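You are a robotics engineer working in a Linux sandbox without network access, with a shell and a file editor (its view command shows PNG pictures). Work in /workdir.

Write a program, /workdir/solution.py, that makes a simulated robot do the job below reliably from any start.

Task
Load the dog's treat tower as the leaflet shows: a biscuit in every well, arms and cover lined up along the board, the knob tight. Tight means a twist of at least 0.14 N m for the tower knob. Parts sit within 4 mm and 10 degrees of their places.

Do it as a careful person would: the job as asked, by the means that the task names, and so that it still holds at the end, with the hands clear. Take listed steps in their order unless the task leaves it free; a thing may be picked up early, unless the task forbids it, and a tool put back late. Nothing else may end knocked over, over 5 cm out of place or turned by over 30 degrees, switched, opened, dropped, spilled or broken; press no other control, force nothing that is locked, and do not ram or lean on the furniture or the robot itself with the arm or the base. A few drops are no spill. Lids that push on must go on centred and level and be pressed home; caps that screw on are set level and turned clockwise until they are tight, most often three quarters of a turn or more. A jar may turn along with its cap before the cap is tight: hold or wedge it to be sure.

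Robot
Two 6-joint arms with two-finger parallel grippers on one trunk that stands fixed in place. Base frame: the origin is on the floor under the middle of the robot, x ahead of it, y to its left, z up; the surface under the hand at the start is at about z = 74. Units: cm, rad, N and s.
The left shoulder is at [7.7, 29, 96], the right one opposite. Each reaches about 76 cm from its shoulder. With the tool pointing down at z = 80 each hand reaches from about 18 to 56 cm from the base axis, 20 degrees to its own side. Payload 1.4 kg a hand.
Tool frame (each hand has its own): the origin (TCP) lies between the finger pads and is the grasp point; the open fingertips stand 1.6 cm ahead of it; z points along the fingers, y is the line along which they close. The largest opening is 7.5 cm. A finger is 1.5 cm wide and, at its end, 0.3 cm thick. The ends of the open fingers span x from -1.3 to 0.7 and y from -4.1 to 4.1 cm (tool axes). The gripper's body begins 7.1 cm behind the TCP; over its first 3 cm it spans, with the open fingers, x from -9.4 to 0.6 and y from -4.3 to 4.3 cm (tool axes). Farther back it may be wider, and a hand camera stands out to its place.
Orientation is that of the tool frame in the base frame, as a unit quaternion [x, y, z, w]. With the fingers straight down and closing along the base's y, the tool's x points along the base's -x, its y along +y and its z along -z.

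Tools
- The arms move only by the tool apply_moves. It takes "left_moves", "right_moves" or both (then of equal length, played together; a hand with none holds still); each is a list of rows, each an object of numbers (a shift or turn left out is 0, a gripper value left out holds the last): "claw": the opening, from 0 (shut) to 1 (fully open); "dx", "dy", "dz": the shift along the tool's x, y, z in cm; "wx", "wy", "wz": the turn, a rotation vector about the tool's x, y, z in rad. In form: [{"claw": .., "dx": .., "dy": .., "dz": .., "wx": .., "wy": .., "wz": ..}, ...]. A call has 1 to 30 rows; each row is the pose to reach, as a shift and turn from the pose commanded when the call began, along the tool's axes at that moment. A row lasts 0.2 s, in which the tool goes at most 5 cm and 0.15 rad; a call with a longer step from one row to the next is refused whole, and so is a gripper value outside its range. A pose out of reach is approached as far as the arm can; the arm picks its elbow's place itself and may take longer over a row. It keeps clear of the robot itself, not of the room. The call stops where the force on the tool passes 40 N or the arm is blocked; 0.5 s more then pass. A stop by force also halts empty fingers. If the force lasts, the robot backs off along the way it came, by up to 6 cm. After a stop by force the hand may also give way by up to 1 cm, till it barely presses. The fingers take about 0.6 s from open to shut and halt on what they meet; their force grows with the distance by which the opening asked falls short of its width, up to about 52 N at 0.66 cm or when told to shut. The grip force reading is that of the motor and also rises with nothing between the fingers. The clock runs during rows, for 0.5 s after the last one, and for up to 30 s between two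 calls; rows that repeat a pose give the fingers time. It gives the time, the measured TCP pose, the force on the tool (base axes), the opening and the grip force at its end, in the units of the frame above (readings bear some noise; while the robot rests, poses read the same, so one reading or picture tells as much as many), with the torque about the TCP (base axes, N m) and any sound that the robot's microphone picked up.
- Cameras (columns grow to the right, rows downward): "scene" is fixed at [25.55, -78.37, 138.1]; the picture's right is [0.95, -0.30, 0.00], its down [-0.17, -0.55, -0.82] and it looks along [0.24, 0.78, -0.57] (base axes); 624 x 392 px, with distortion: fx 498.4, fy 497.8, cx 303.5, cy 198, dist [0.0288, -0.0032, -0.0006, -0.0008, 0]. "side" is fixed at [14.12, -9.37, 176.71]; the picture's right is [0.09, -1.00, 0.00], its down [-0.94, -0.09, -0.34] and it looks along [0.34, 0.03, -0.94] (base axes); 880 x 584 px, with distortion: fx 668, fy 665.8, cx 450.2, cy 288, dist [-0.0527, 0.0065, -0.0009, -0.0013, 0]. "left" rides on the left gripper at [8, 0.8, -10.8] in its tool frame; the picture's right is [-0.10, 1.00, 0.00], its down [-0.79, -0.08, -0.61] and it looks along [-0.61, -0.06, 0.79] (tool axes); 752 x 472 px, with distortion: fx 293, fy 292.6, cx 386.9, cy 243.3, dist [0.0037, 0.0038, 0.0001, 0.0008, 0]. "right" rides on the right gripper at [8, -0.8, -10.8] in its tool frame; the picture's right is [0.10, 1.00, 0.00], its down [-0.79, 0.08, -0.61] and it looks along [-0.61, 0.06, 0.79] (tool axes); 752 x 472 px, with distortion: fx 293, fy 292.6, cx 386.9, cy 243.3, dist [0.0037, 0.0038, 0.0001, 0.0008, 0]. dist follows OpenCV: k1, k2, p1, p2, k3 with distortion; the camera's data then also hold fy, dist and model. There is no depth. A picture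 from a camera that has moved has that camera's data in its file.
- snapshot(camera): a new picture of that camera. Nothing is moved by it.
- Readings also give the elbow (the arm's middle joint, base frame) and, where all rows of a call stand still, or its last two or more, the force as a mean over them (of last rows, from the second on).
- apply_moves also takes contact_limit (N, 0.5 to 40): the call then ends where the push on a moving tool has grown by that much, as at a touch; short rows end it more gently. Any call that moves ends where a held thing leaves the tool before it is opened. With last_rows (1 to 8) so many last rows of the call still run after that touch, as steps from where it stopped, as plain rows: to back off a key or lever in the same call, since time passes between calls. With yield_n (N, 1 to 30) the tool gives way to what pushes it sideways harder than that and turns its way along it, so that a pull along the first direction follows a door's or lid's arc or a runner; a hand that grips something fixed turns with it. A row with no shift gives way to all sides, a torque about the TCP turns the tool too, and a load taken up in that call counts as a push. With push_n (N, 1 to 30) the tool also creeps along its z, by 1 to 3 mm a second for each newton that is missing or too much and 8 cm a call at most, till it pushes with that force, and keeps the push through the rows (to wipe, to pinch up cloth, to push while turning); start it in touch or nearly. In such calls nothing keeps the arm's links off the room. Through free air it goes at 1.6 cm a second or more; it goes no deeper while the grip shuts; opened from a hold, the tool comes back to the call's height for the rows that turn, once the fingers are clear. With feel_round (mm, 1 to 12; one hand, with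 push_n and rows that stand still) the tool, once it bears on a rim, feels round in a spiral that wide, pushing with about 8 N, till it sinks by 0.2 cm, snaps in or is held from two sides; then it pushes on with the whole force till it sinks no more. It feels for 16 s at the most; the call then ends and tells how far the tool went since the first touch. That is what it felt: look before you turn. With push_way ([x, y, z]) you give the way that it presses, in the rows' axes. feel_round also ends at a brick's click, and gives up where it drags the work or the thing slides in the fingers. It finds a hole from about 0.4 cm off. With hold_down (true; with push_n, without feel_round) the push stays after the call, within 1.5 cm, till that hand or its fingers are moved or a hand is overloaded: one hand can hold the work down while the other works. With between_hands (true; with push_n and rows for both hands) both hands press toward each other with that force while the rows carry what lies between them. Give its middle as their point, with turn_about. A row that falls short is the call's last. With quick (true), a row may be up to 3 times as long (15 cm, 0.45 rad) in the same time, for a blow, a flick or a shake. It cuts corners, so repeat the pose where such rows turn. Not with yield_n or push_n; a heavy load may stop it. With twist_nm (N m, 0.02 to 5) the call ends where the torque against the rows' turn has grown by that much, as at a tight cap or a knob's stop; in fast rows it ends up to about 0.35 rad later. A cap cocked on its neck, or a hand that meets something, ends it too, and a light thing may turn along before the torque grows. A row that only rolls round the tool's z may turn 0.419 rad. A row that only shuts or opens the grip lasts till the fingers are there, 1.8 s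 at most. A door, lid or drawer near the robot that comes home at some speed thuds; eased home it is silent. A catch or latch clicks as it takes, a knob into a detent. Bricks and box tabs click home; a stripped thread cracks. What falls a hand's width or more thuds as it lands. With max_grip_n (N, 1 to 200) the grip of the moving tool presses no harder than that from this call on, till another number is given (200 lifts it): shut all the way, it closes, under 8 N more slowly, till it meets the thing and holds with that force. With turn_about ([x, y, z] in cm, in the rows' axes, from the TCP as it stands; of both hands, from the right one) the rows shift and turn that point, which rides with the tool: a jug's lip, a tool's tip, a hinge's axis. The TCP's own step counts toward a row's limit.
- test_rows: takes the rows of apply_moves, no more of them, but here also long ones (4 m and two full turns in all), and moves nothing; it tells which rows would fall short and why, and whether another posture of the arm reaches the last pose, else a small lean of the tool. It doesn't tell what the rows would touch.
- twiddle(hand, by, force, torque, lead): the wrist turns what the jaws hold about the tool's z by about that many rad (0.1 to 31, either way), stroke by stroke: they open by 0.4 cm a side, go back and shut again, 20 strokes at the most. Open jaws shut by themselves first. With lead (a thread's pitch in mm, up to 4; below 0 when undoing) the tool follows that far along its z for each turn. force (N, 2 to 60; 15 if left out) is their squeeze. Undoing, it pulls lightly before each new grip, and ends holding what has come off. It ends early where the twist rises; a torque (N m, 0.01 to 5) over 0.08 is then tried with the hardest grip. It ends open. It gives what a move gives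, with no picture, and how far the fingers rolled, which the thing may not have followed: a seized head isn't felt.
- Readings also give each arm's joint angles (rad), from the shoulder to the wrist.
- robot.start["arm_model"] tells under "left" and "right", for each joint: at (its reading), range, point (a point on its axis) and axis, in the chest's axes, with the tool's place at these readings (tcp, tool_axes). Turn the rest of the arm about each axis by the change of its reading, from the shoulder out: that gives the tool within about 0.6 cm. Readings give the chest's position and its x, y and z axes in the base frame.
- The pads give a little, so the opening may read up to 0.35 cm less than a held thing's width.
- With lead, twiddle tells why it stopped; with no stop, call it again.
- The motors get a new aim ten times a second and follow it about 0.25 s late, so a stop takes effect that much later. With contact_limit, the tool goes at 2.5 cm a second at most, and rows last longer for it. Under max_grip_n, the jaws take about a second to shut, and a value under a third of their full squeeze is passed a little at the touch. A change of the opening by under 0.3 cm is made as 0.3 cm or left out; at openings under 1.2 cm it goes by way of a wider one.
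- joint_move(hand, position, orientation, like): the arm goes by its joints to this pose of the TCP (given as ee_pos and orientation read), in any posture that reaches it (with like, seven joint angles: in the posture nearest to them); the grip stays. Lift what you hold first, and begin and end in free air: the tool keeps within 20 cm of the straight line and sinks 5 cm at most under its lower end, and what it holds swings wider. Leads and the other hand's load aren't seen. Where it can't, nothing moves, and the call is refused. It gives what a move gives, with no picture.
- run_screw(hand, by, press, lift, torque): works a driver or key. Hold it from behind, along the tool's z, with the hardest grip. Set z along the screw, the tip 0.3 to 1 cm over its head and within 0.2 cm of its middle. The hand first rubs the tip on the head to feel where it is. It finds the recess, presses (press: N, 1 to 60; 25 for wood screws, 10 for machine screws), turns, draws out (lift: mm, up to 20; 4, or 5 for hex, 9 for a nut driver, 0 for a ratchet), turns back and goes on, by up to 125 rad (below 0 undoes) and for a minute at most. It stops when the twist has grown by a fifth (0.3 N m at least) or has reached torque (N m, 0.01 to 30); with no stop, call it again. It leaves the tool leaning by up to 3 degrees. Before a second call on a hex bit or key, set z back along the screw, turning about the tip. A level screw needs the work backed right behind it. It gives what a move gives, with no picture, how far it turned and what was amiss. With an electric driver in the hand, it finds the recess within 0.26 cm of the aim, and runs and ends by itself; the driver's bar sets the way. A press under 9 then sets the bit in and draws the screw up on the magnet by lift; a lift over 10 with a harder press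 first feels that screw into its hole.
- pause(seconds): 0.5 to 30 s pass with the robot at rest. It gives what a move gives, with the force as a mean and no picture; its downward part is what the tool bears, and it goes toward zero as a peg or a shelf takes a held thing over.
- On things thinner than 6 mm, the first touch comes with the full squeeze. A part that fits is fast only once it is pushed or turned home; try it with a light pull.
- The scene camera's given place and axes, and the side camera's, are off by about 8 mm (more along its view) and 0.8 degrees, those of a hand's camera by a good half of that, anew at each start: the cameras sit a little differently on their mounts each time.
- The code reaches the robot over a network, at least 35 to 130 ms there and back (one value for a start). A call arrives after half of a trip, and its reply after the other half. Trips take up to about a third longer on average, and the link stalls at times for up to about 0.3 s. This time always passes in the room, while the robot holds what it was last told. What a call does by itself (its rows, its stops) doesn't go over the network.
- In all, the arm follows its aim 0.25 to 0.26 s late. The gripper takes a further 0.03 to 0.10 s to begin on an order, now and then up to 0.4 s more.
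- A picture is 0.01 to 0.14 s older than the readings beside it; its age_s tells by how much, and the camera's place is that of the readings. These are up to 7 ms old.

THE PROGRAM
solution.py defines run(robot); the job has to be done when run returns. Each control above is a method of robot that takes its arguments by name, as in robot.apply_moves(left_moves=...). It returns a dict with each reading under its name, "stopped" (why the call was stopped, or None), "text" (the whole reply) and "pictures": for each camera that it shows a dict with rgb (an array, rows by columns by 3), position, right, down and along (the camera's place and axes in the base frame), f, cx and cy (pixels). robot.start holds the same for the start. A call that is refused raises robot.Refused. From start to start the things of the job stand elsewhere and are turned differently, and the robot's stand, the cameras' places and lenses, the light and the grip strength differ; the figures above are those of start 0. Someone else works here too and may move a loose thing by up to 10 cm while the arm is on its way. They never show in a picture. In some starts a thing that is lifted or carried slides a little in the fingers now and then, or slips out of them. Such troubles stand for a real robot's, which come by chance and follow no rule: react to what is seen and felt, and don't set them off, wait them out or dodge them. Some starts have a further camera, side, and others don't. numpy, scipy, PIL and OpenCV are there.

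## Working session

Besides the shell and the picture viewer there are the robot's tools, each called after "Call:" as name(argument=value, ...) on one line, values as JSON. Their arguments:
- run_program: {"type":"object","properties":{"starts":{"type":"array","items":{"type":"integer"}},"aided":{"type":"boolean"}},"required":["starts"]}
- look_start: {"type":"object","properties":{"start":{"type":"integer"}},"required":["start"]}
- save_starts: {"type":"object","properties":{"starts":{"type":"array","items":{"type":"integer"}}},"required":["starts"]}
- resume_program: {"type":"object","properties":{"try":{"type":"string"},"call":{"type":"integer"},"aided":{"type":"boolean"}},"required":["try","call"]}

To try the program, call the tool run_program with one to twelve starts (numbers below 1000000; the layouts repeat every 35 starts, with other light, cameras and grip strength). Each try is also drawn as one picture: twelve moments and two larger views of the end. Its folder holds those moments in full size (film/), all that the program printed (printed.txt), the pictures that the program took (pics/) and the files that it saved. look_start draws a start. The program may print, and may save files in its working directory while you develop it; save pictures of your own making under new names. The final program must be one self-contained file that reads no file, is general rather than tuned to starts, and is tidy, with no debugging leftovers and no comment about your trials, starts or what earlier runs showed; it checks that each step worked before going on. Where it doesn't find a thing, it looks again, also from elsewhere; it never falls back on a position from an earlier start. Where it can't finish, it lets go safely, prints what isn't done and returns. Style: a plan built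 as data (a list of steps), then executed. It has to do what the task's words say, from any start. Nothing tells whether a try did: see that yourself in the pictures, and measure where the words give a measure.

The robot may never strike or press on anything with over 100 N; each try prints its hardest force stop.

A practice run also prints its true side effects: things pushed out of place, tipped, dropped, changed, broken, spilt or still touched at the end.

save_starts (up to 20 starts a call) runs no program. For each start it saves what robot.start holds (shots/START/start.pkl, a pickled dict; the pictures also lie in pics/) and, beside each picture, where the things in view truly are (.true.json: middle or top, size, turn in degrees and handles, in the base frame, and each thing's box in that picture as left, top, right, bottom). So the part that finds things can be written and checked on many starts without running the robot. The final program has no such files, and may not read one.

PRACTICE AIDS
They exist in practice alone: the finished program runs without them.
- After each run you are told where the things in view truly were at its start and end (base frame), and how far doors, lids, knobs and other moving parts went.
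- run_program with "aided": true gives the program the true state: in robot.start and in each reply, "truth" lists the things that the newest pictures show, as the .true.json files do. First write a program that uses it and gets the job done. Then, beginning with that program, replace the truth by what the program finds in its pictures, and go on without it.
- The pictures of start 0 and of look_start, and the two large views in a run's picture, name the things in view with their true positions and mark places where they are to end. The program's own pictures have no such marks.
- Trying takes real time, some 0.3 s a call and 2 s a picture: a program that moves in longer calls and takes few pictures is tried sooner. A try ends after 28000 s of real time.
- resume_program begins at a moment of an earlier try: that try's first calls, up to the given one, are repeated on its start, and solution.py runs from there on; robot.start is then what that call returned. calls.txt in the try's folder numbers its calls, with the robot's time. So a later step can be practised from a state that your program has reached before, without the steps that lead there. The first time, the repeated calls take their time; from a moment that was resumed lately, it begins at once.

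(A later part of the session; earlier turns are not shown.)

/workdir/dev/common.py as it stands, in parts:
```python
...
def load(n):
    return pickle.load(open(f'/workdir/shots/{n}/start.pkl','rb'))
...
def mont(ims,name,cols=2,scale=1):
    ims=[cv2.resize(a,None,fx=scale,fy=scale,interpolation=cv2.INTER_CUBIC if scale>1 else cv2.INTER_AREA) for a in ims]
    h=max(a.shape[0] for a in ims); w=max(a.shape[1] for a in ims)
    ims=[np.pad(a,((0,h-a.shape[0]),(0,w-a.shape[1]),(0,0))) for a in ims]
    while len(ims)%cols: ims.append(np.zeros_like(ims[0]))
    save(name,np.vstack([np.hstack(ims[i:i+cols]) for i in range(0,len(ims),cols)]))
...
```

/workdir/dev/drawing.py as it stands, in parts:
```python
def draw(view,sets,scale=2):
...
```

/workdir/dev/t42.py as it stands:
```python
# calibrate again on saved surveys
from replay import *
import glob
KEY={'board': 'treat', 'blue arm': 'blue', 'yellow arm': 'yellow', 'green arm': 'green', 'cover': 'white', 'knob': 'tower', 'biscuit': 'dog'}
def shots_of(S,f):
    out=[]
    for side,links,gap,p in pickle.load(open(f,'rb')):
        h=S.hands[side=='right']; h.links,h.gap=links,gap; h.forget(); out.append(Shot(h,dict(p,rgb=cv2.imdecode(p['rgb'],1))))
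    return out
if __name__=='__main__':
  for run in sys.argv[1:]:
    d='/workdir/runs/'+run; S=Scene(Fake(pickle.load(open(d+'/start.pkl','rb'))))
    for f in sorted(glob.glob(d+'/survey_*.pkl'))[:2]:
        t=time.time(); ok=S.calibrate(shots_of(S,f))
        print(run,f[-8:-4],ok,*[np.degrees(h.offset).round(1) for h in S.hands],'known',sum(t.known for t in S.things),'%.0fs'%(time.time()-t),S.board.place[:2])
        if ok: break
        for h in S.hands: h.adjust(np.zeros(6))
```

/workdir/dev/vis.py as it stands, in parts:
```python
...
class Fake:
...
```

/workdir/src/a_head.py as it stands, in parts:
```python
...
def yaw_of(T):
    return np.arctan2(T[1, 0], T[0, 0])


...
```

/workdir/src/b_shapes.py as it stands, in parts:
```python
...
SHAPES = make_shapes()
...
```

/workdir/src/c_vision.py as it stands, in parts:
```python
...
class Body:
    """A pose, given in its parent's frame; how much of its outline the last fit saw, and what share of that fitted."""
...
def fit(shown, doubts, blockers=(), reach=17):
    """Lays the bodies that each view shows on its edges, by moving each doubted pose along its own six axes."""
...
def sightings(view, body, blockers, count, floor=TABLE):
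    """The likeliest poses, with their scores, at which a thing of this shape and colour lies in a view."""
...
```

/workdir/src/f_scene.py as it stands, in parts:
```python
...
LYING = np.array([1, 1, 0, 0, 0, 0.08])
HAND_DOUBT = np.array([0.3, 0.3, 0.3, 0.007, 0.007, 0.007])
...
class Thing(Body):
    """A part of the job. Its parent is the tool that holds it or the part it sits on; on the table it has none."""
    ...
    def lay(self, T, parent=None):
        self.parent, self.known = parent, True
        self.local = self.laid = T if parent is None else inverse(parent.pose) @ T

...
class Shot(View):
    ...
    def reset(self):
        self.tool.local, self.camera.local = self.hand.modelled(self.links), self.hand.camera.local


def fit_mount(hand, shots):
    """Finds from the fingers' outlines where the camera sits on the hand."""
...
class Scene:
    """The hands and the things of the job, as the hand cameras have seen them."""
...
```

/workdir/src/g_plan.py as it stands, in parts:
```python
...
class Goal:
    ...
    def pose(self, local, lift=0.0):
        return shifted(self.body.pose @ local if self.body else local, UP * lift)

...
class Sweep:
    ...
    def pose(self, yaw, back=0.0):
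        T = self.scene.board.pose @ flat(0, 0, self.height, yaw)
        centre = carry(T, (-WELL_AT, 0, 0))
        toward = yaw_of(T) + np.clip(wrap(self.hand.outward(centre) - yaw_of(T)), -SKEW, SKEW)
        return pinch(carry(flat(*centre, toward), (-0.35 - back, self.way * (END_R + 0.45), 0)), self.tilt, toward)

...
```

View /workdir/dev/a.png

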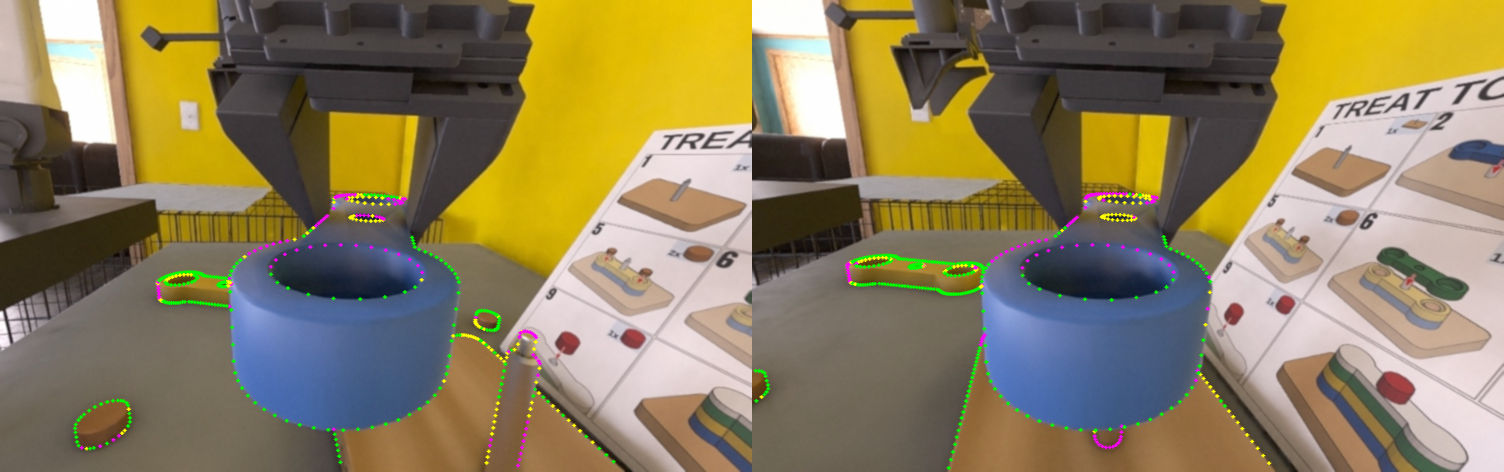

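```bash
cd /workdir/dev && cat > t45.py <<'E'
from t42 import *
d='/workdir/runs/'+sys.argv[1]; f=sorted(glob.glob(d+'/survey_*.pkl'))[0]
S=Scene(Fake(pickle.load(open(d+'/start.pkl','rb')))); shots=shots_of(S,f); ims=[]
for h in S.hands: fit_mount(h,[s for s in shots if s.hand is h])
for shot in shots[5:]:
    board=Thing("board","board","wood"); shot.reset(); E=[]
    for T,sc in sightings(shot,board,[],1):
        board.lay(T); shown={shot:[board,Body("post",pose(),SHAPES["post"],"steel",board)]}; o=[]
        for _ in range(4): E=fit(shown,{board:LYING*2,shot.tool:HAND_DOUBT*6},reach=18); o.append('%.2f/%d'%(board.support,board.seen))
        print(T[:3,3],np.degrees(yaw_of(T)),'%.2f'%sc,*o)
    ims.append(draw(shot,E,1)[::-1,::-1])
mont(ims[:4],'a.png',2,0.7)
E
python3 t45.py 042_start0
```

```text
[67.6  9.2 74. ] 12.0 0.46 0.76/28 0.78/28 0.78/28 0.77/28
[66.8 -1.6 74. ] 66.0 0.46 0.14/77 0.24/80 0.34/83 0.75/82
[70.  -3.2 74. ] 12.0 0.45 0.46/84 0.46/85 0.47/86 0.47/87
[70.4 -4.8 74. ] 18.0 0.40 0.31/81 0.32/81 0.34/81 0.33/81
[66.   7.2 74. ] 54.0 0.58 0.13/51 0.17/48 0.21/48 0.40/45
```

View /workdir/dev/a.png

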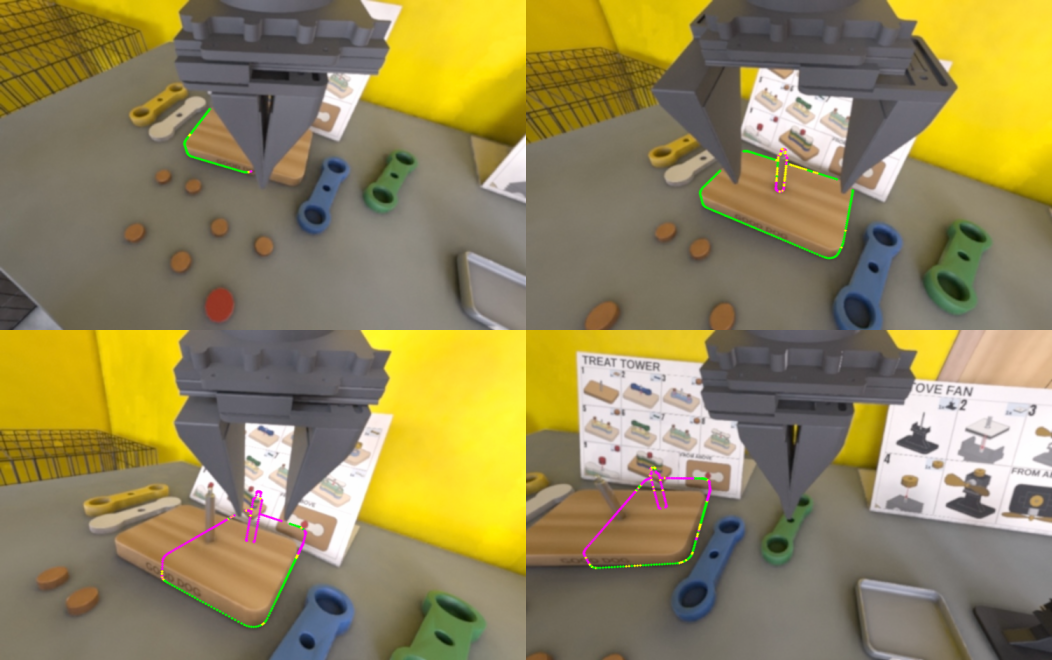

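```bash
cd /workdir && wc -l src/*.py dev/*.py | tail -70 && cat src/a_head.py src/b_shapes.py
```

```text
    30 dev/e1.py
    25 dev/e2.py
    32 dev/e3.py
    19 dev/e4.py
    12 dev/e5.py
     4 dev/ed.py
    14 dev/explib.py
    10 dev/g1.py
    15 dev/g2.py
    23 dev/g3.py
    53 dev/k1.py
    55 dev/k2.py
    36 dev/k3.py
    58 dev/k4.py
    14 dev/k5.py
    13 dev/k6.py
    33 dev/kin.py
    44 dev/kinsim.py
    18 dev/mkres.py
    16 dev/plot.py
    31 dev/r.py
    34 dev/replay.py
    52 dev/shapefit.py
     6 dev/show1.py
    15 dev/t1.py
    15 dev/t10.py
     4 dev/t11.py
    10 dev/t12.py
    32 dev/t13.py
    17 dev/t14.py
    26 dev/t15.py
    10 dev/t16.py
    14 dev/t17.py
    19 dev/t18.py
    16 dev/t19.py
    23 dev/t2.py
    21 dev/t20.py
    22 dev/t21.py
    15 dev/t22.py
    21 dev/t23.py
    11 dev/t24.py
    17 dev/t3.py
    20 dev/t30.py
    15 dev/t31.py
    10 dev/t32.py
    14 dev/t33.py
    23 dev/t34.py
    10 dev/t35.py
     6 dev/t36.py
    15 dev/t37.py
    17 dev/t38.py
    31 dev/t39.py
    26 dev/t4.py
    24 dev/t40.py
     9 dev/t41.py
    17 dev/t42.py
    26 dev/t43.py
    10 dev/t44.py
    12 dev/t45.py
    23 dev/t5.py
    12 dev/t6.py
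    34 dev/t7.py
    24 dev/t8.py
     7 dev/t9.py
    14 dev/tri.py
    18 dev/vis.py
   111 dev/wrap.py
   106 dev/x.py
    11 dev/yaws.py
  3608 total
"""Loads the dog's treat tower: arm, two biscuits (three times), cover, knob."""
from functools import lru_cache

import cv2
import numpy as np
from scipy.optimize import least_squares
from scipy.spatial import ConvexHull
from scipy.spatial.transform import Rotation

# ---------------------------------------------------------------- sizes (cm)
TABLE = 74.0
BOARD_L, BOARD_W, BOARD_H, BOARD_CORNER = 28.0, 17.0, 3.25, 2.25
POST_R, POST_H, STUD_R, STUD_TOP = 0.79, 11.65, 0.38, 12.9
END_R, WAIST, WELL_AT, WELL_R, WELL_DEPTH, HOLE_R = 2.91, 4.0, 6.8, 2.0, 1.8, 0.84
ARM_H, COVER_H = 2.4, 1.4
BISCUIT_R, BISCUIT_H = 1.48, 1.43
KNOB_R, KNOB_H = 1.95, 2.35
FULL_GAP = 7.5
UP = np.array([0.0, 0.0, 1.0])


# ---------------------------------------------------------------- poses
def turn(v):
    return cv2.Rodrigues(np.asarray(v, float))[0]


def turn_vector(R):
    return Rotation.from_matrix(R).as_rotvec()


def pose(p=(0, 0, 0), R=np.eye(3)):
    T = np.eye(4)
    T[:3, :3], T[:3, 3] = R, p
    return T


def flat(x, y, z, yaw=0.0):
    return pose((x, y, z), turn(UP * yaw))


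def inverse(T):
    return pose(-T[:3, :3].T @ T[:3, 3], T[:3, :3].T)


def carry(T, points):
    return np.asarray(points, float) @ T[:3, :3].T + T[:3, 3]


def yaw_of(T):
    return np.arctan2(T[1, 0], T[0, 0])


def wrap(angle, period=2 * np.pi):
    return (angle + period / 2) % period - period / 2


def heading(yaw):
    return np.array([np.cos(yaw), np.sin(yaw), 0.0])


def length(v):
    return float(np.linalg.norm(v))


def twist(T, target):
    """The shift and the turn, in base axes, that lead from one pose to another."""
    return np.r_[target[:3, 3] - T[:3, 3], turn_vector(target[:3, :3] @ T[:3, :3].T)]


def twisted(T, step):
    return pose(T[:3, 3] + step[:3], turn(step[3:]) @ T[:3, :3])


def shifted(T, shift):
    return pose(T[:3, 3] + shift, T[:3, :3])


def tool_pose(p, yaw, tilt):
    """Fingers down, closing level, and swung by tilt toward the heading yaw."""
    return pose(p, turn(UP * yaw) @ turn([0, -tilt, 0]) @ np.diag([-1.0, 1.0, -1.0]))


# ---------------------------------------------------------------- shapes
class Solid:
    """A convex body: its faces, and points along its edges that may lie on its outline."""

    def __init__(self, corners, spacing=0.45):
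        self.corners = corners = np.asarray(corners, float)
        hull = ConvexHull(corners)
        self.planes = np.unique(hull.equations.round(6), axis=0)
        self.uppers = self.planes[self.planes[:, 2] > -0.01]
        self.middle = (corners.min(0) + corners.max(0)) / 2
        self.radius = np.linalg.norm(corners - self.middle, axis=1).max()
        rows = []
        for face, others in enumerate(hull.neighbors):
            for k, other in enumerate(others):
                one, two = hull.equations[face], hull.equations[other]
                if other > face and one[:3] @ two[:3] < 0.99999:
                    a, b = corners[np.delete(hull.simplices[face], k)]
                    n = int(np.ceil(length(b - a) / spacing))
                    rows += [np.r_[a + (b - a) * (i + 0.5) / n, (b - a) / n, one[:3], two[:3]] for i in range(n)]
        self.points, self.steps, self.face_a, self.face_b = np.split(np.array(rows), 4, axis=1)

    def outline(self, eye, gloss):
        """Points, edge steps and outward directions of the outline as seen from eye, without a top that mirrors."""
        sight = eye - self.points
        sight /= np.linalg.norm(sight, axis=1)[:, None]
        one, two = ((sight * face).sum(1) > gloss * (face[:, 2] > 0.99) for face in (self.face_a, self.face_b))
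        on = one != two
        return self.points[on], self.steps[on], (self.face_a + self.face_b)[on]

    def entry(self, eye, points, grow=0.0):
        """Where each ray from eye enters the body (1 is at its point; inf is a miss)."""
        rays = points - eye
        out = np.full(len(points), np.inf)
        near = (np.linalg.norm(np.cross(rays, self.middle - eye), axis=1)
                < (self.radius + 2 * grow + 0.1) * np.linalg.norm(rays, axis=1))
        if near.any():
            room = grow - self.planes[:, 3] - self.planes[:, :3] @ eye
            rate = rays[near] @ self.planes[:, :3].T
            rate[np.abs(rate) < 1e-9] = 1e-9
            at = room / rate
            first = np.where(rate < 0, at, 0).max(1)
            last = np.where(rate > 0, at, np.inf).min(1)
            out[near] = np.where(first < last, first, np.inf)
        return out


def circle(radius, sides=32, x=0.0):
    a = np.arange(sides) * 2 * np.pi / sides
    return np.c_[x + radius * np.cos(a), radius * np.sin(a)]


def rounded_rectangle(half_x, half_y, corner):
    a = np.linspace(0, np.pi / 2, 7)
    quarter = np.c_[half_x - corner + corner * np.cos(a), half_y - corner + corner * np.sin(a)]
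    return np.vstack([quarter * (i, j) for i in (1, -1) for j in (1, -1)])


def prism(outline, low, high, bevel):
    """An upright prism with bevelled rims; outline(inset) gives its corners."""
    rings = [(bevel, low), (0, low + bevel), (0, high - bevel), (bevel, high)]
    return Solid(np.vstack([np.c_[outline(i), np.full(len(outline(i)), z)] for i, z in rings]))


def box(xs, ys, zs):
    return Solid([(x, y, z) for x in xs for y in ys for z in zs], spacing=2.0)


class Shape:
    """Convex bodies, round holes (x, radius) in the top, the weight (N), and the slope below which the top mirrors."""

    def __init__(self, solids, height, holes=(), weight=0.0, gloss=0.0):
        self.solids, self.height, self.holes, self.weight, self.gloss = solids, height, holes, weight, gloss
        self.long = max(np.abs(solid.corners[:, 0]).max() for solid in solids) > 5

    def open_to(self, eye, points):
        """Which points are seen through a hole in the top face."""
        out = np.zeros(len(points), bool)
        for x, radius in self.holes if eye[2] > self.height + 1 else ():
            through = eye + (points - eye) * (self.height - eye[2]) / np.minimum(points[:, 2:] - eye[2], -0.1)
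            out |= ((np.hypot(through[:, 0] - x, through[:, 1]) < radius - 0.05)
                    & (np.hypot(points[:, 0] - x, points[:, 1]) < radius))
        return out

    def hole_rims(self, eye):
        """Points, edge steps and directions into the hole, for what shows of each dark opening."""
        for x, radius in self.holes if eye[2] > self.height + 1 else ():
            centre = np.array([x, 0, 0])
            way = np.c_[circle(1.0, 24), np.zeros(24)]
            rings = [(radius + HOLE_BEVEL, self.height), (radius, self.height - HOLE_BEVEL)]
            for (r, z), (r_other, z_other) in (rings, rings[::-1]):
                points = centre + way * r + UP * z
                through = eye + (points - eye) * (z_other - eye[2]) / (z - eye[2])
                on = np.linalg.norm((through - centre)[:, :2], axis=1) < r_other
                yield points[on], np.cross(UP, way[on]) * r * np.pi / 12, -way[on]


HOLE_BEVEL = 0.07
ARM_BEVEL, BOARD_BEVEL = 0.08, 0.35


def swivel_shape(height, wells, weight):
    def waist(inset):
        return np.array([(x, y * (WAIST / 2 - inset)) for x in (-WELL_AT, WELL_AT) for y in (-1, 1)])

    ends = [prism(lambda inset, x=x: circle(END_R - inset, x=x), 0, height, ARM_BEVEL) for x in (-WELL_AT, WELL_AT)]
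    holes = [(0, HOLE_R)] + [(x, WELL_R) for x in (-WELL_AT, WELL_AT) if wells]
    return Shape(ends + [prism(waist, 0, height, ARM_BEVEL)], height, holes, weight)


def make_shapes():
    return {
        "arm": swivel_shape(ARM_H, True, 0.8),
        "cover": swivel_shape(COVER_H, False, 0.6),
        "biscuit": Shape([prism(lambda i: circle(BISCUIT_R - i, 24), 0, BISCUIT_H, 0.1)], BISCUIT_H),
        "knob": Shape([prism(lambda i: circle(KNOB_R - i, 24), 0, KNOB_H, 0.04)], KNOB_H, gloss=0.33),
        "board": Shape([prism(lambda i: rounded_rectangle(BOARD_L / 2 - i, BOARD_W / 2 - i, BOARD_CORNER - i),
                              0, BOARD_H, BOARD_BEVEL)], BOARD_H),
        "post": Shape([prism(lambda i: circle(POST_R - i, 24), BOARD_H - 0.3, POST_H, 0.25),
                       prism(lambda i: circle(STUD_R - i, 16), POST_H - 0.2, STUD_TOP, 0.08)], STUD_TOP),
    }


SHAPES = make_shapes()

# A finger's sections: z, far x, near x, and its inner and outer face from the pad's plane.
FINGER = [(1.6, -0.45, 0.7, 0.0, 0.2), (0.6, -1.45, 0.7, 0.0, 0.32), (-1.25, -3.0, 0.7, 0.06, 0.66),
          (-4.85, -6.0, 0.7, 0.15, 2.12), (-5.7, -7.0, 0.7, 0.24, 2.35)]


def finger_shape(side):
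    def section(z, far, near, inner, outer):
        return [(x, side * y, z) for x in (far, near) for y in (inner, outer)]

    return Shape([Solid(section(*a) + section(*b), 0.25) for a, b in zip(FINGER, FINGER[1:])], 0.0)


FINGERS = {side: finger_shape(side) for side in (-1, 1)}
PALM = Shape([box((-9.4, 0.7), (-6.2, 6.2), (-7.1, -5.7)), box((-9.4, 0.7), (-4.6, 4.6), (-20.0, -7.1))], 0.0)


@lru_cache
def gripper_points(gap, sign):
    """Points on the underside of a gripper: those of its fingertips, and all others."""
    edges = np.vstack([solid.points[::2] for solid in FINGERS[1].solids]) + (0, gap / 2, 0)
    fingers = np.vstack([edges, edges * (1, -1, 1)])
    palm = [(x, y, -5.7) for x in np.linspace(-9.4, 0.7, 11) for y in np.linspace(-6, 6, 13)]
    flank = [(0.7, y, z) for y in np.linspace(-4.3, 4.3, 9) for z in np.linspace(-10, -6, 5)]
    wrist = [(x, y, z) for x, y in circle(3.2, 12, -4.4) for z in np.linspace(-20, -11, 7)]
    stalk = [(x, 0.7 * sign, -11.6) for x in np.linspace(-1, 7, 9)]
    cube = np.array([(x, y, z) for x in (-1, 0, 1) for y in (-1, 0, 1) for z in (-1, 0, 1)]) * 1.15
    camera = cube @ turn([0, 0.658, 0]) + (8.67, 0.7 * sign, -11.67)
    return fingers, np.vstack([palm, flank, wrist, stalk, camera])
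```

```bash
cd /workdir && cat src/c_vision.py
```

```text
# ---------------------------------------------------------------- vision
class Body:
    """A pose, given in its parent's frame; how much of its outline the last fit saw, and what share of that fitted."""

    def __init__(self, name, local, shape=None, colour=None, parent=None):
        self.name, self.local, self.shape, self.colour, self.parent = name, local, shape, colour, parent
        self.seen = self.support = 0.0

    @property
    def pose(self):
        return self.local if self.parent is None else self.parent.pose @ self.local

    @property
    def place(self):
        return self.pose[:3, 3]

    def chain(self):
        return [self] + (self.parent.chain() if self.parent else [])


# Hue and its spread (degrees), and the range of saturation, of each colour.
COLOURS = {"blue": (215, 22, 0.25, 1.0), "green": (115, 32, 0.22, 1.0), "yellow": (45, 8, 0.7, 1.0),
           "white": (40, 40, 0.0, 0.42), "red": (5, 13, 0.5, 1.0), "biscuit": (28, 7, 0.5, 0.85),
           "wood": (32, 8, 0.42, 0.78)}


def likeness(rgb, colour):
    """How well each colour fits a named one, from 0 to 1."""
    hsv = cv2.cvtColor(np.ascontiguousarray(rgb, np.float32).reshape(1, -1, 3), cv2.COLOR_RGB2HSV)
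    hue, saturation, value = np.moveaxis(hsv.reshape(rgb.shape), -1, 0)
    if colour == "dark":
        return np.clip((0.6 - value) / 0.15, 0, 1) * np.clip((1.1 - saturation) / 0.6, 0, 1)
    if colour == "steel":
        return np.clip((0.65 - saturation) / 0.3, 0.1, 1)
    middle, spread, low, high = COLOURS[colour]
    off = np.maximum(low - saturation, saturation - high).clip(0) / 0.08
    tint = np.abs(wrap(hue - middle, 360)) / spread * (np.clip(saturation / 0.25, 0, 1) if low == 0 else 1)
    return np.exp(-0.5 * tint ** 4 - 0.5 * off ** 2) * np.clip(value / 0.08, 0, 1)


class View:
    """A picture, the camera that took it, and the parts of its hand that are in the way."""

    def __init__(self, picture, camera, blockers=()):
        self.rgb = cv2.GaussianBlur(picture["rgb"].astype(np.float32) / 255, (0, 0), 0.7)
        self.focus = np.array([picture["f"], picture.get("fy", picture["f"])])
        self.centre = np.array([picture["cx"], picture["cy"]]) + PIXEL_OFFSET
        self.dist = picture.get("dist", np.zeros(5))
        self.size = np.array(self.rgb.shape[1::-1])
        self.camera, self.blockers, self.likeness = camera, list(blockers), {}

    def project(self, points):
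        """Pixels of points in the base frame, and whether they lie in the picture."""
        q = carry(inverse(self.camera.pose), points)
        x, y = (q[:, :2] / np.maximum(q[:, 2:], 0.1)).clip(-2, 2).T
        k1, k2, p1, p2, k3 = self.dist
        r = x * x + y * y
        radial = 1 + r * (k1 + r * (k2 + r * k3))
        pixels = np.c_[x * radial + 2 * p1 * x * y + p2 * (r + 2 * x * x),
                       y * radial + p1 * (r + 2 * y * y) + 2 * p2 * x * y] * self.focus + self.centre
        return pixels, (q[:, 2] > 1.5) & (pixels > 3).all(1) & (pixels < self.size - 4).all(1)

    def slopes(self, points):
        """How the pixels change with the points: one 2 x 3 matrix each."""
        R = self.camera.pose[:3, :3]
        q = (points - self.camera.place) @ R
        S = np.zeros((len(q), 2, 3))
        S[:, 0, 0] = S[:, 1, 1] = 1
        S[:, :, 2] = -q[:, :2] / q[:, 2:]
        return (S * self.focus[:, None] / q[:, 2, None, None]) @ R.T

    def colours(self, pixels):
        pixels = pixels.astype(np.float32)
        return cv2.remap(self.rgb, pixels[..., 0], pixels[..., 1], cv2.INTER_LINEAR, borderMode=cv2.BORDER_REPLICATE)

    def hidden(self, points, bodies, grow=0.0):
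        """Which points have one of the bodies in front of them."""
        out = np.zeros(len(points), bool)
        for body in bodies:
            back = inverse(body.pose)
            eye, local = carry(back, self.camera.place), carry(back, points)
            behind = np.zeros(len(points), bool)
            for solid in body.shape.solids:
                behind |= solid.entry(eye, local, grow if body.colour in ("dark", None) else -0.03) < 0.995
            out |= behind & ~body.shape.open_to(eye, local)
        return out

    def covered(self, bodies, grow):
        """A mask of the pixels that show one of the bodies."""
        mask = np.zeros(self.rgb.shape[:2], np.uint8)
        for body in bodies:
            for solid in body.shape.solids:
                points = carry(body.pose, solid.points)
                points = points[carry(inverse(self.camera.pose), points)[:, 2] > 1]
                if len(points) > 2:
                    cv2.fillConvexPoly(mask, cv2.convexHull(self.project(points)[0].astype(np.int32)), 1)
        return cv2.dilate(mask, np.ones((2 * grow + 1,) * 2, np.uint8))


PIXEL_OFFSET = -0.5


def camera_pose(picture):
    axes = np.c_[picture["right"], picture["down"], picture["along"]]
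    return pose(picture["position"], Rotation.from_matrix(axes).as_matrix())


class Edges:
    """The visible outline of one body in one view, and the picture's edges across it."""
    STEP = 0.5

    def __init__(self, view, body, others, reach):
        self.view, self.body = view, body
        T = body.pose
        eye = carry(inverse(T), view.camera.place)
        groups = []
        for solid in body.shape.solids:
            points, steps, outward = solid.outline(eye, body.shape.gloss)
            free = np.ones(len(points), bool)
            for other in body.shape.solids:
                if other is not solid:
                    free &= np.isinf(other.entry(eye, points, -0.005))
            groups.append(np.c_[points, steps, outward, np.zeros(len(points))][free])
        groups += [np.c_[np.hstack(rim), np.ones(len(rim[0]))] for rim in body.shape.hole_rims(eye)]
        rows = np.vstack(groups)
        rows = rows[view.project(carry(T, rows[:, :3]))[1]]
        rows = rows[~view.hidden(carry(T, rows[:, :3]), others, 0.12)]
        self.points, self.rim = rows[:, :3], rows[:, 9] > 0
        self.count = len(rows)
        if self.count:
            world = carry(T, self.points)
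            S = view.slopes(world)
            along = np.einsum("nij,nj->ni", S, rows[:, 3:6] @ T[:3, :3].T)
            size = np.linalg.norm(along, axis=1) + 1e-9
            normal = np.c_[along[:, 1], -along[:, 0]] / size[:, None]
            outward = np.einsum("nij,nj->ni", S, rows[:, 6:9] @ T[:3, :3].T)
            self.normal = normal * np.where((normal * outward).sum(1) < 0, -1, 1)[:, None]
            self.weight = np.minimum(size, 6.0) / 6.0
            self.origin = view.project(world)[0]
            self.offsets = np.arange(-reach, reach + 0.1, self.STEP)
            self.score = self.edge_score(reach)

    def edge_score(self, reach):
        """Along each normal: how much the picture looks like the body's edge, and where that edge lies."""
        pad = 6
        along = np.arange(-reach - pad * self.STEP, reach + pad * self.STEP + 0.1, self.STEP)
        rgb = self.view.colours(self.origin[:, None] + self.normal[:, None] * along[None, :, None])
        like = likeness(rgb, self.body.colour)
        n = len(self.offsets)

        def at(values, k):
            return values[:, pad + k:pad + k + n]

        level = np.maximum(at(rgb, -4), at(rgb, 4)).max(2) + 0.05
        change = np.linalg.norm(at(rgb, 1) - at(rgb, -1), axis=2)
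        contrast = np.linalg.norm(at(rgb, 3) - at(rgb, -3), axis=2) / level
        darker = (at(rgb, -4) - at(rgb, 4)).max(2) / level
        inside, outside = at(like, -5), at(like, 5)
        if self.body.colour in ("dark", "white"):
            sign = -1 if self.body.colour == "dark" else 1
            outside = outside * np.clip(1 - sign * (at(rgb, -5) - at(rgb, 5)).mean(2) / level / 0.2, 0, 1)
        kind = np.where(self.rim[:, None], np.clip(darker / 0.2, 0, 1) * (0.3 + 0.7 * inside),
                        (0.05 + 0.95 * inside) * (1 - 0.8 * outside))
        before, after = np.roll(change, 1, 1), np.roll(change, -1, 1)
        peak = (change >= before) & (change > after)
        peak[:, [0, -1]] = False
        bend = np.minimum(before - 2 * change + after, -1e-9)
        self.where = self.offsets + self.STEP * (0.5 * (before - after) / bend).clip(-0.5, 0.5)
        return peak * kind * np.clip((contrast - 0.03) / 0.15, 0, 1)

    def misses(self, width):
        """For each point: how far its likeliest edge lies, and how much that edge counts."""
        world = carry(self.body.pose, self.points)
        moved = ((self.view.project(world)[0] - self.origin) * self.normal).sum(1)
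        apart = self.where - moved[:, None]
        worth = self.score / (1 + (apart / width) ** 2) ** 2
        best = worth.argmax(1)
        rows = np.arange(self.count)
        return world, apart[rows, best], worth[rows, best] * self.weight


def outlines(shown, blockers, reach):
    found = [Edges(view, body, [b for b in {*bodies, *blockers, *view.blockers} if b is not body], reach)
             for view, bodies in shown.items() for body in bodies]
    return [edges for edges in found if edges.count >= 4]


def fit(shown, doubts, blockers=(), reach=17):
    """Lays the bodies that each view shows on its edges, by moving each doubted pose along its own six axes."""
    nodes = list(doubts)
    slot = {node: slice(6 * i, 6 * i + 6) for i, node in enumerate(nodes)}
    start = [node.local for node in nodes]
    stiffness = np.concatenate([np.maximum(doubts[node], 1e-5) ** -2.0 for node in nodes])
    for stage, widths in ((reach, np.array([12, 9, 7, 5]) * reach / 18), (9, (5, 4, 3, 2.2)), (4, (2, 1.5, 1.2, 1.2))):
        sets = outlines(shown, blockers, stage)
        for width in widths:
            H = np.diag(stiffness)
            away = [inverse(a) @ node.local for a, node in zip(start, nodes)]
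            g = -stiffness * np.concatenate([np.r_[d[:3, 3], turn_vector(d[:3, :3])] for d in away])
            for e in sets:
                world, miss, weight = e.misses(width)
                pull = np.einsum("ni,nij->nj", e.normal, e.view.slopes(world))
                J = np.zeros((e.count, len(g)))
                for sign, chain in ((1, e.body.chain()), (-1, e.view.camera.chain())):
                    for node in slot.keys() & chain:
                        R, levers = node.pose[:3, :3], world - node.place
                        J[:, slot[node]] += sign * np.c_[pull @ R, np.cross(levers, pull) @ R]
                weight = weight / (0.7 * width) ** 2
                H += J.T @ (J * weight[:, None])
                g += J.T @ (miss * weight)
            step = np.linalg.solve(H, g)
            for node in nodes:
                s = step[slot[node]]
                node.local = node.local @ pose(s[:3], turn(s[3:]))
    for body in {body for group in shown.values() for body in group}:
        own = [e for e in sets if e.body is body]
        body.seen = sum(e.weight.sum() for e in own)
        body.support = sum(e.misses(2.0)[2].sum() for e in own) / (body.seen + 1e-9)
    return sets


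def merit(bodies):
    """The share of several bodies' outlines that fitted."""
    return sum(body.support * body.seen for body in bodies) / (sum(body.seen for body in bodies) + 1e-9)


# The table as a grid of cells, for searches and for heights.
CELL, CORNER, CELLS = 0.4, np.array([10.0, -68.0]), (210, 340)
GRID = np.c_[np.indices(CELLS).reshape(2, -1).T * CELL + CORNER, np.zeros(CELLS[0] * CELLS[1])]


def footprint(shape, yaw, grow):
    """The cells, around a middle one, that a shape stands on."""
    half = int((max(np.abs(solid.corners[:, :2]).max() for solid in shape.solids) * 1.2 + 2) / CELL)
    mask = np.zeros((2 * half + 1,) * 2, np.uint8)
    for solid in shape.solids:
        corners = carry(flat(0, 0, 0, yaw), solid.corners)[:, 1::-1] / CELL + half
        cv2.fillConvexPoly(mask, cv2.convexHull((corners * 16).astype(np.int32)), 1, shift=4)
    change = cv2.dilate if grow > 0 else cv2.erode
    return change(mask, disc(abs(grow))).astype(np.float32)


def disc(cells):
    return cv2.getStructuringElement(cv2.MORPH_ELLIPSE, (2 * cells + 1,) * 2)


def sightings(view, body, blockers, count, floor=TABLE):
    """The likeliest poses, with their scores, at which a thing of this shape and colour lies in a view."""
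    if body.colour not in view.likeness:
        view.likeness[body.colour] = likeness(view.rgb, body.colour)
    like, shown = view.likeness[body.colour], 1 - view.covered([*blockers, *view.blockers], 3)
    filled, valid = np.ones(len(GRID), np.float32), np.ones(len(GRID), np.float32)
    for z in (0.25, body.shape.height - 0.15):
        pixels, inside = view.project(GRID + UP * (floor + z))
        at = tuple(np.where(inside[:, None], pixels + 0.5, 0).astype(int).T[::-1])
        valid *= inside * shown[at]
        value = like[at]
        if body.colour == "white" and valid.any():
            light = view.rgb.max(2)[at]
            value = value * np.clip((light / np.median(light[valid > 0]) - 1.12) / 0.2, 0, 1)
        filled = np.minimum(filled, value)
    filled, valid = (filled * valid).reshape(CELLS).astype(np.float32), valid.reshape(CELLS)
    yaws = np.radians(np.arange(0, 180, 6)) if body.shape.long else [0.0]
    scores = []
    for yaw in yaws:
        inner = footprint(body.shape, yaw, -1)
        ring = footprint(body.shape, yaw, 4) - footprint(body.shape, yaw, 1)
        scores.append(cv2.filter2D(filled + 0.25 * (1 - valid), -1, inner / inner.sum())
                      - 1.5 * cv2.filter2D(filled, -1, ring / ring.sum()))
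    best, which = np.max(scores, 0), np.argmax(scores, 0).ravel()
    peaks = np.flatnonzero((best >= cv2.dilate(best, disc(6))) & (best > 0.35))
    peaks = peaks[np.argsort(-best.ravel()[peaks])[:count]]
    return [(flat(*GRID[i, :2], floor, yaws[which[i]]), float(best.ravel()[i])) for i in peaks]
```

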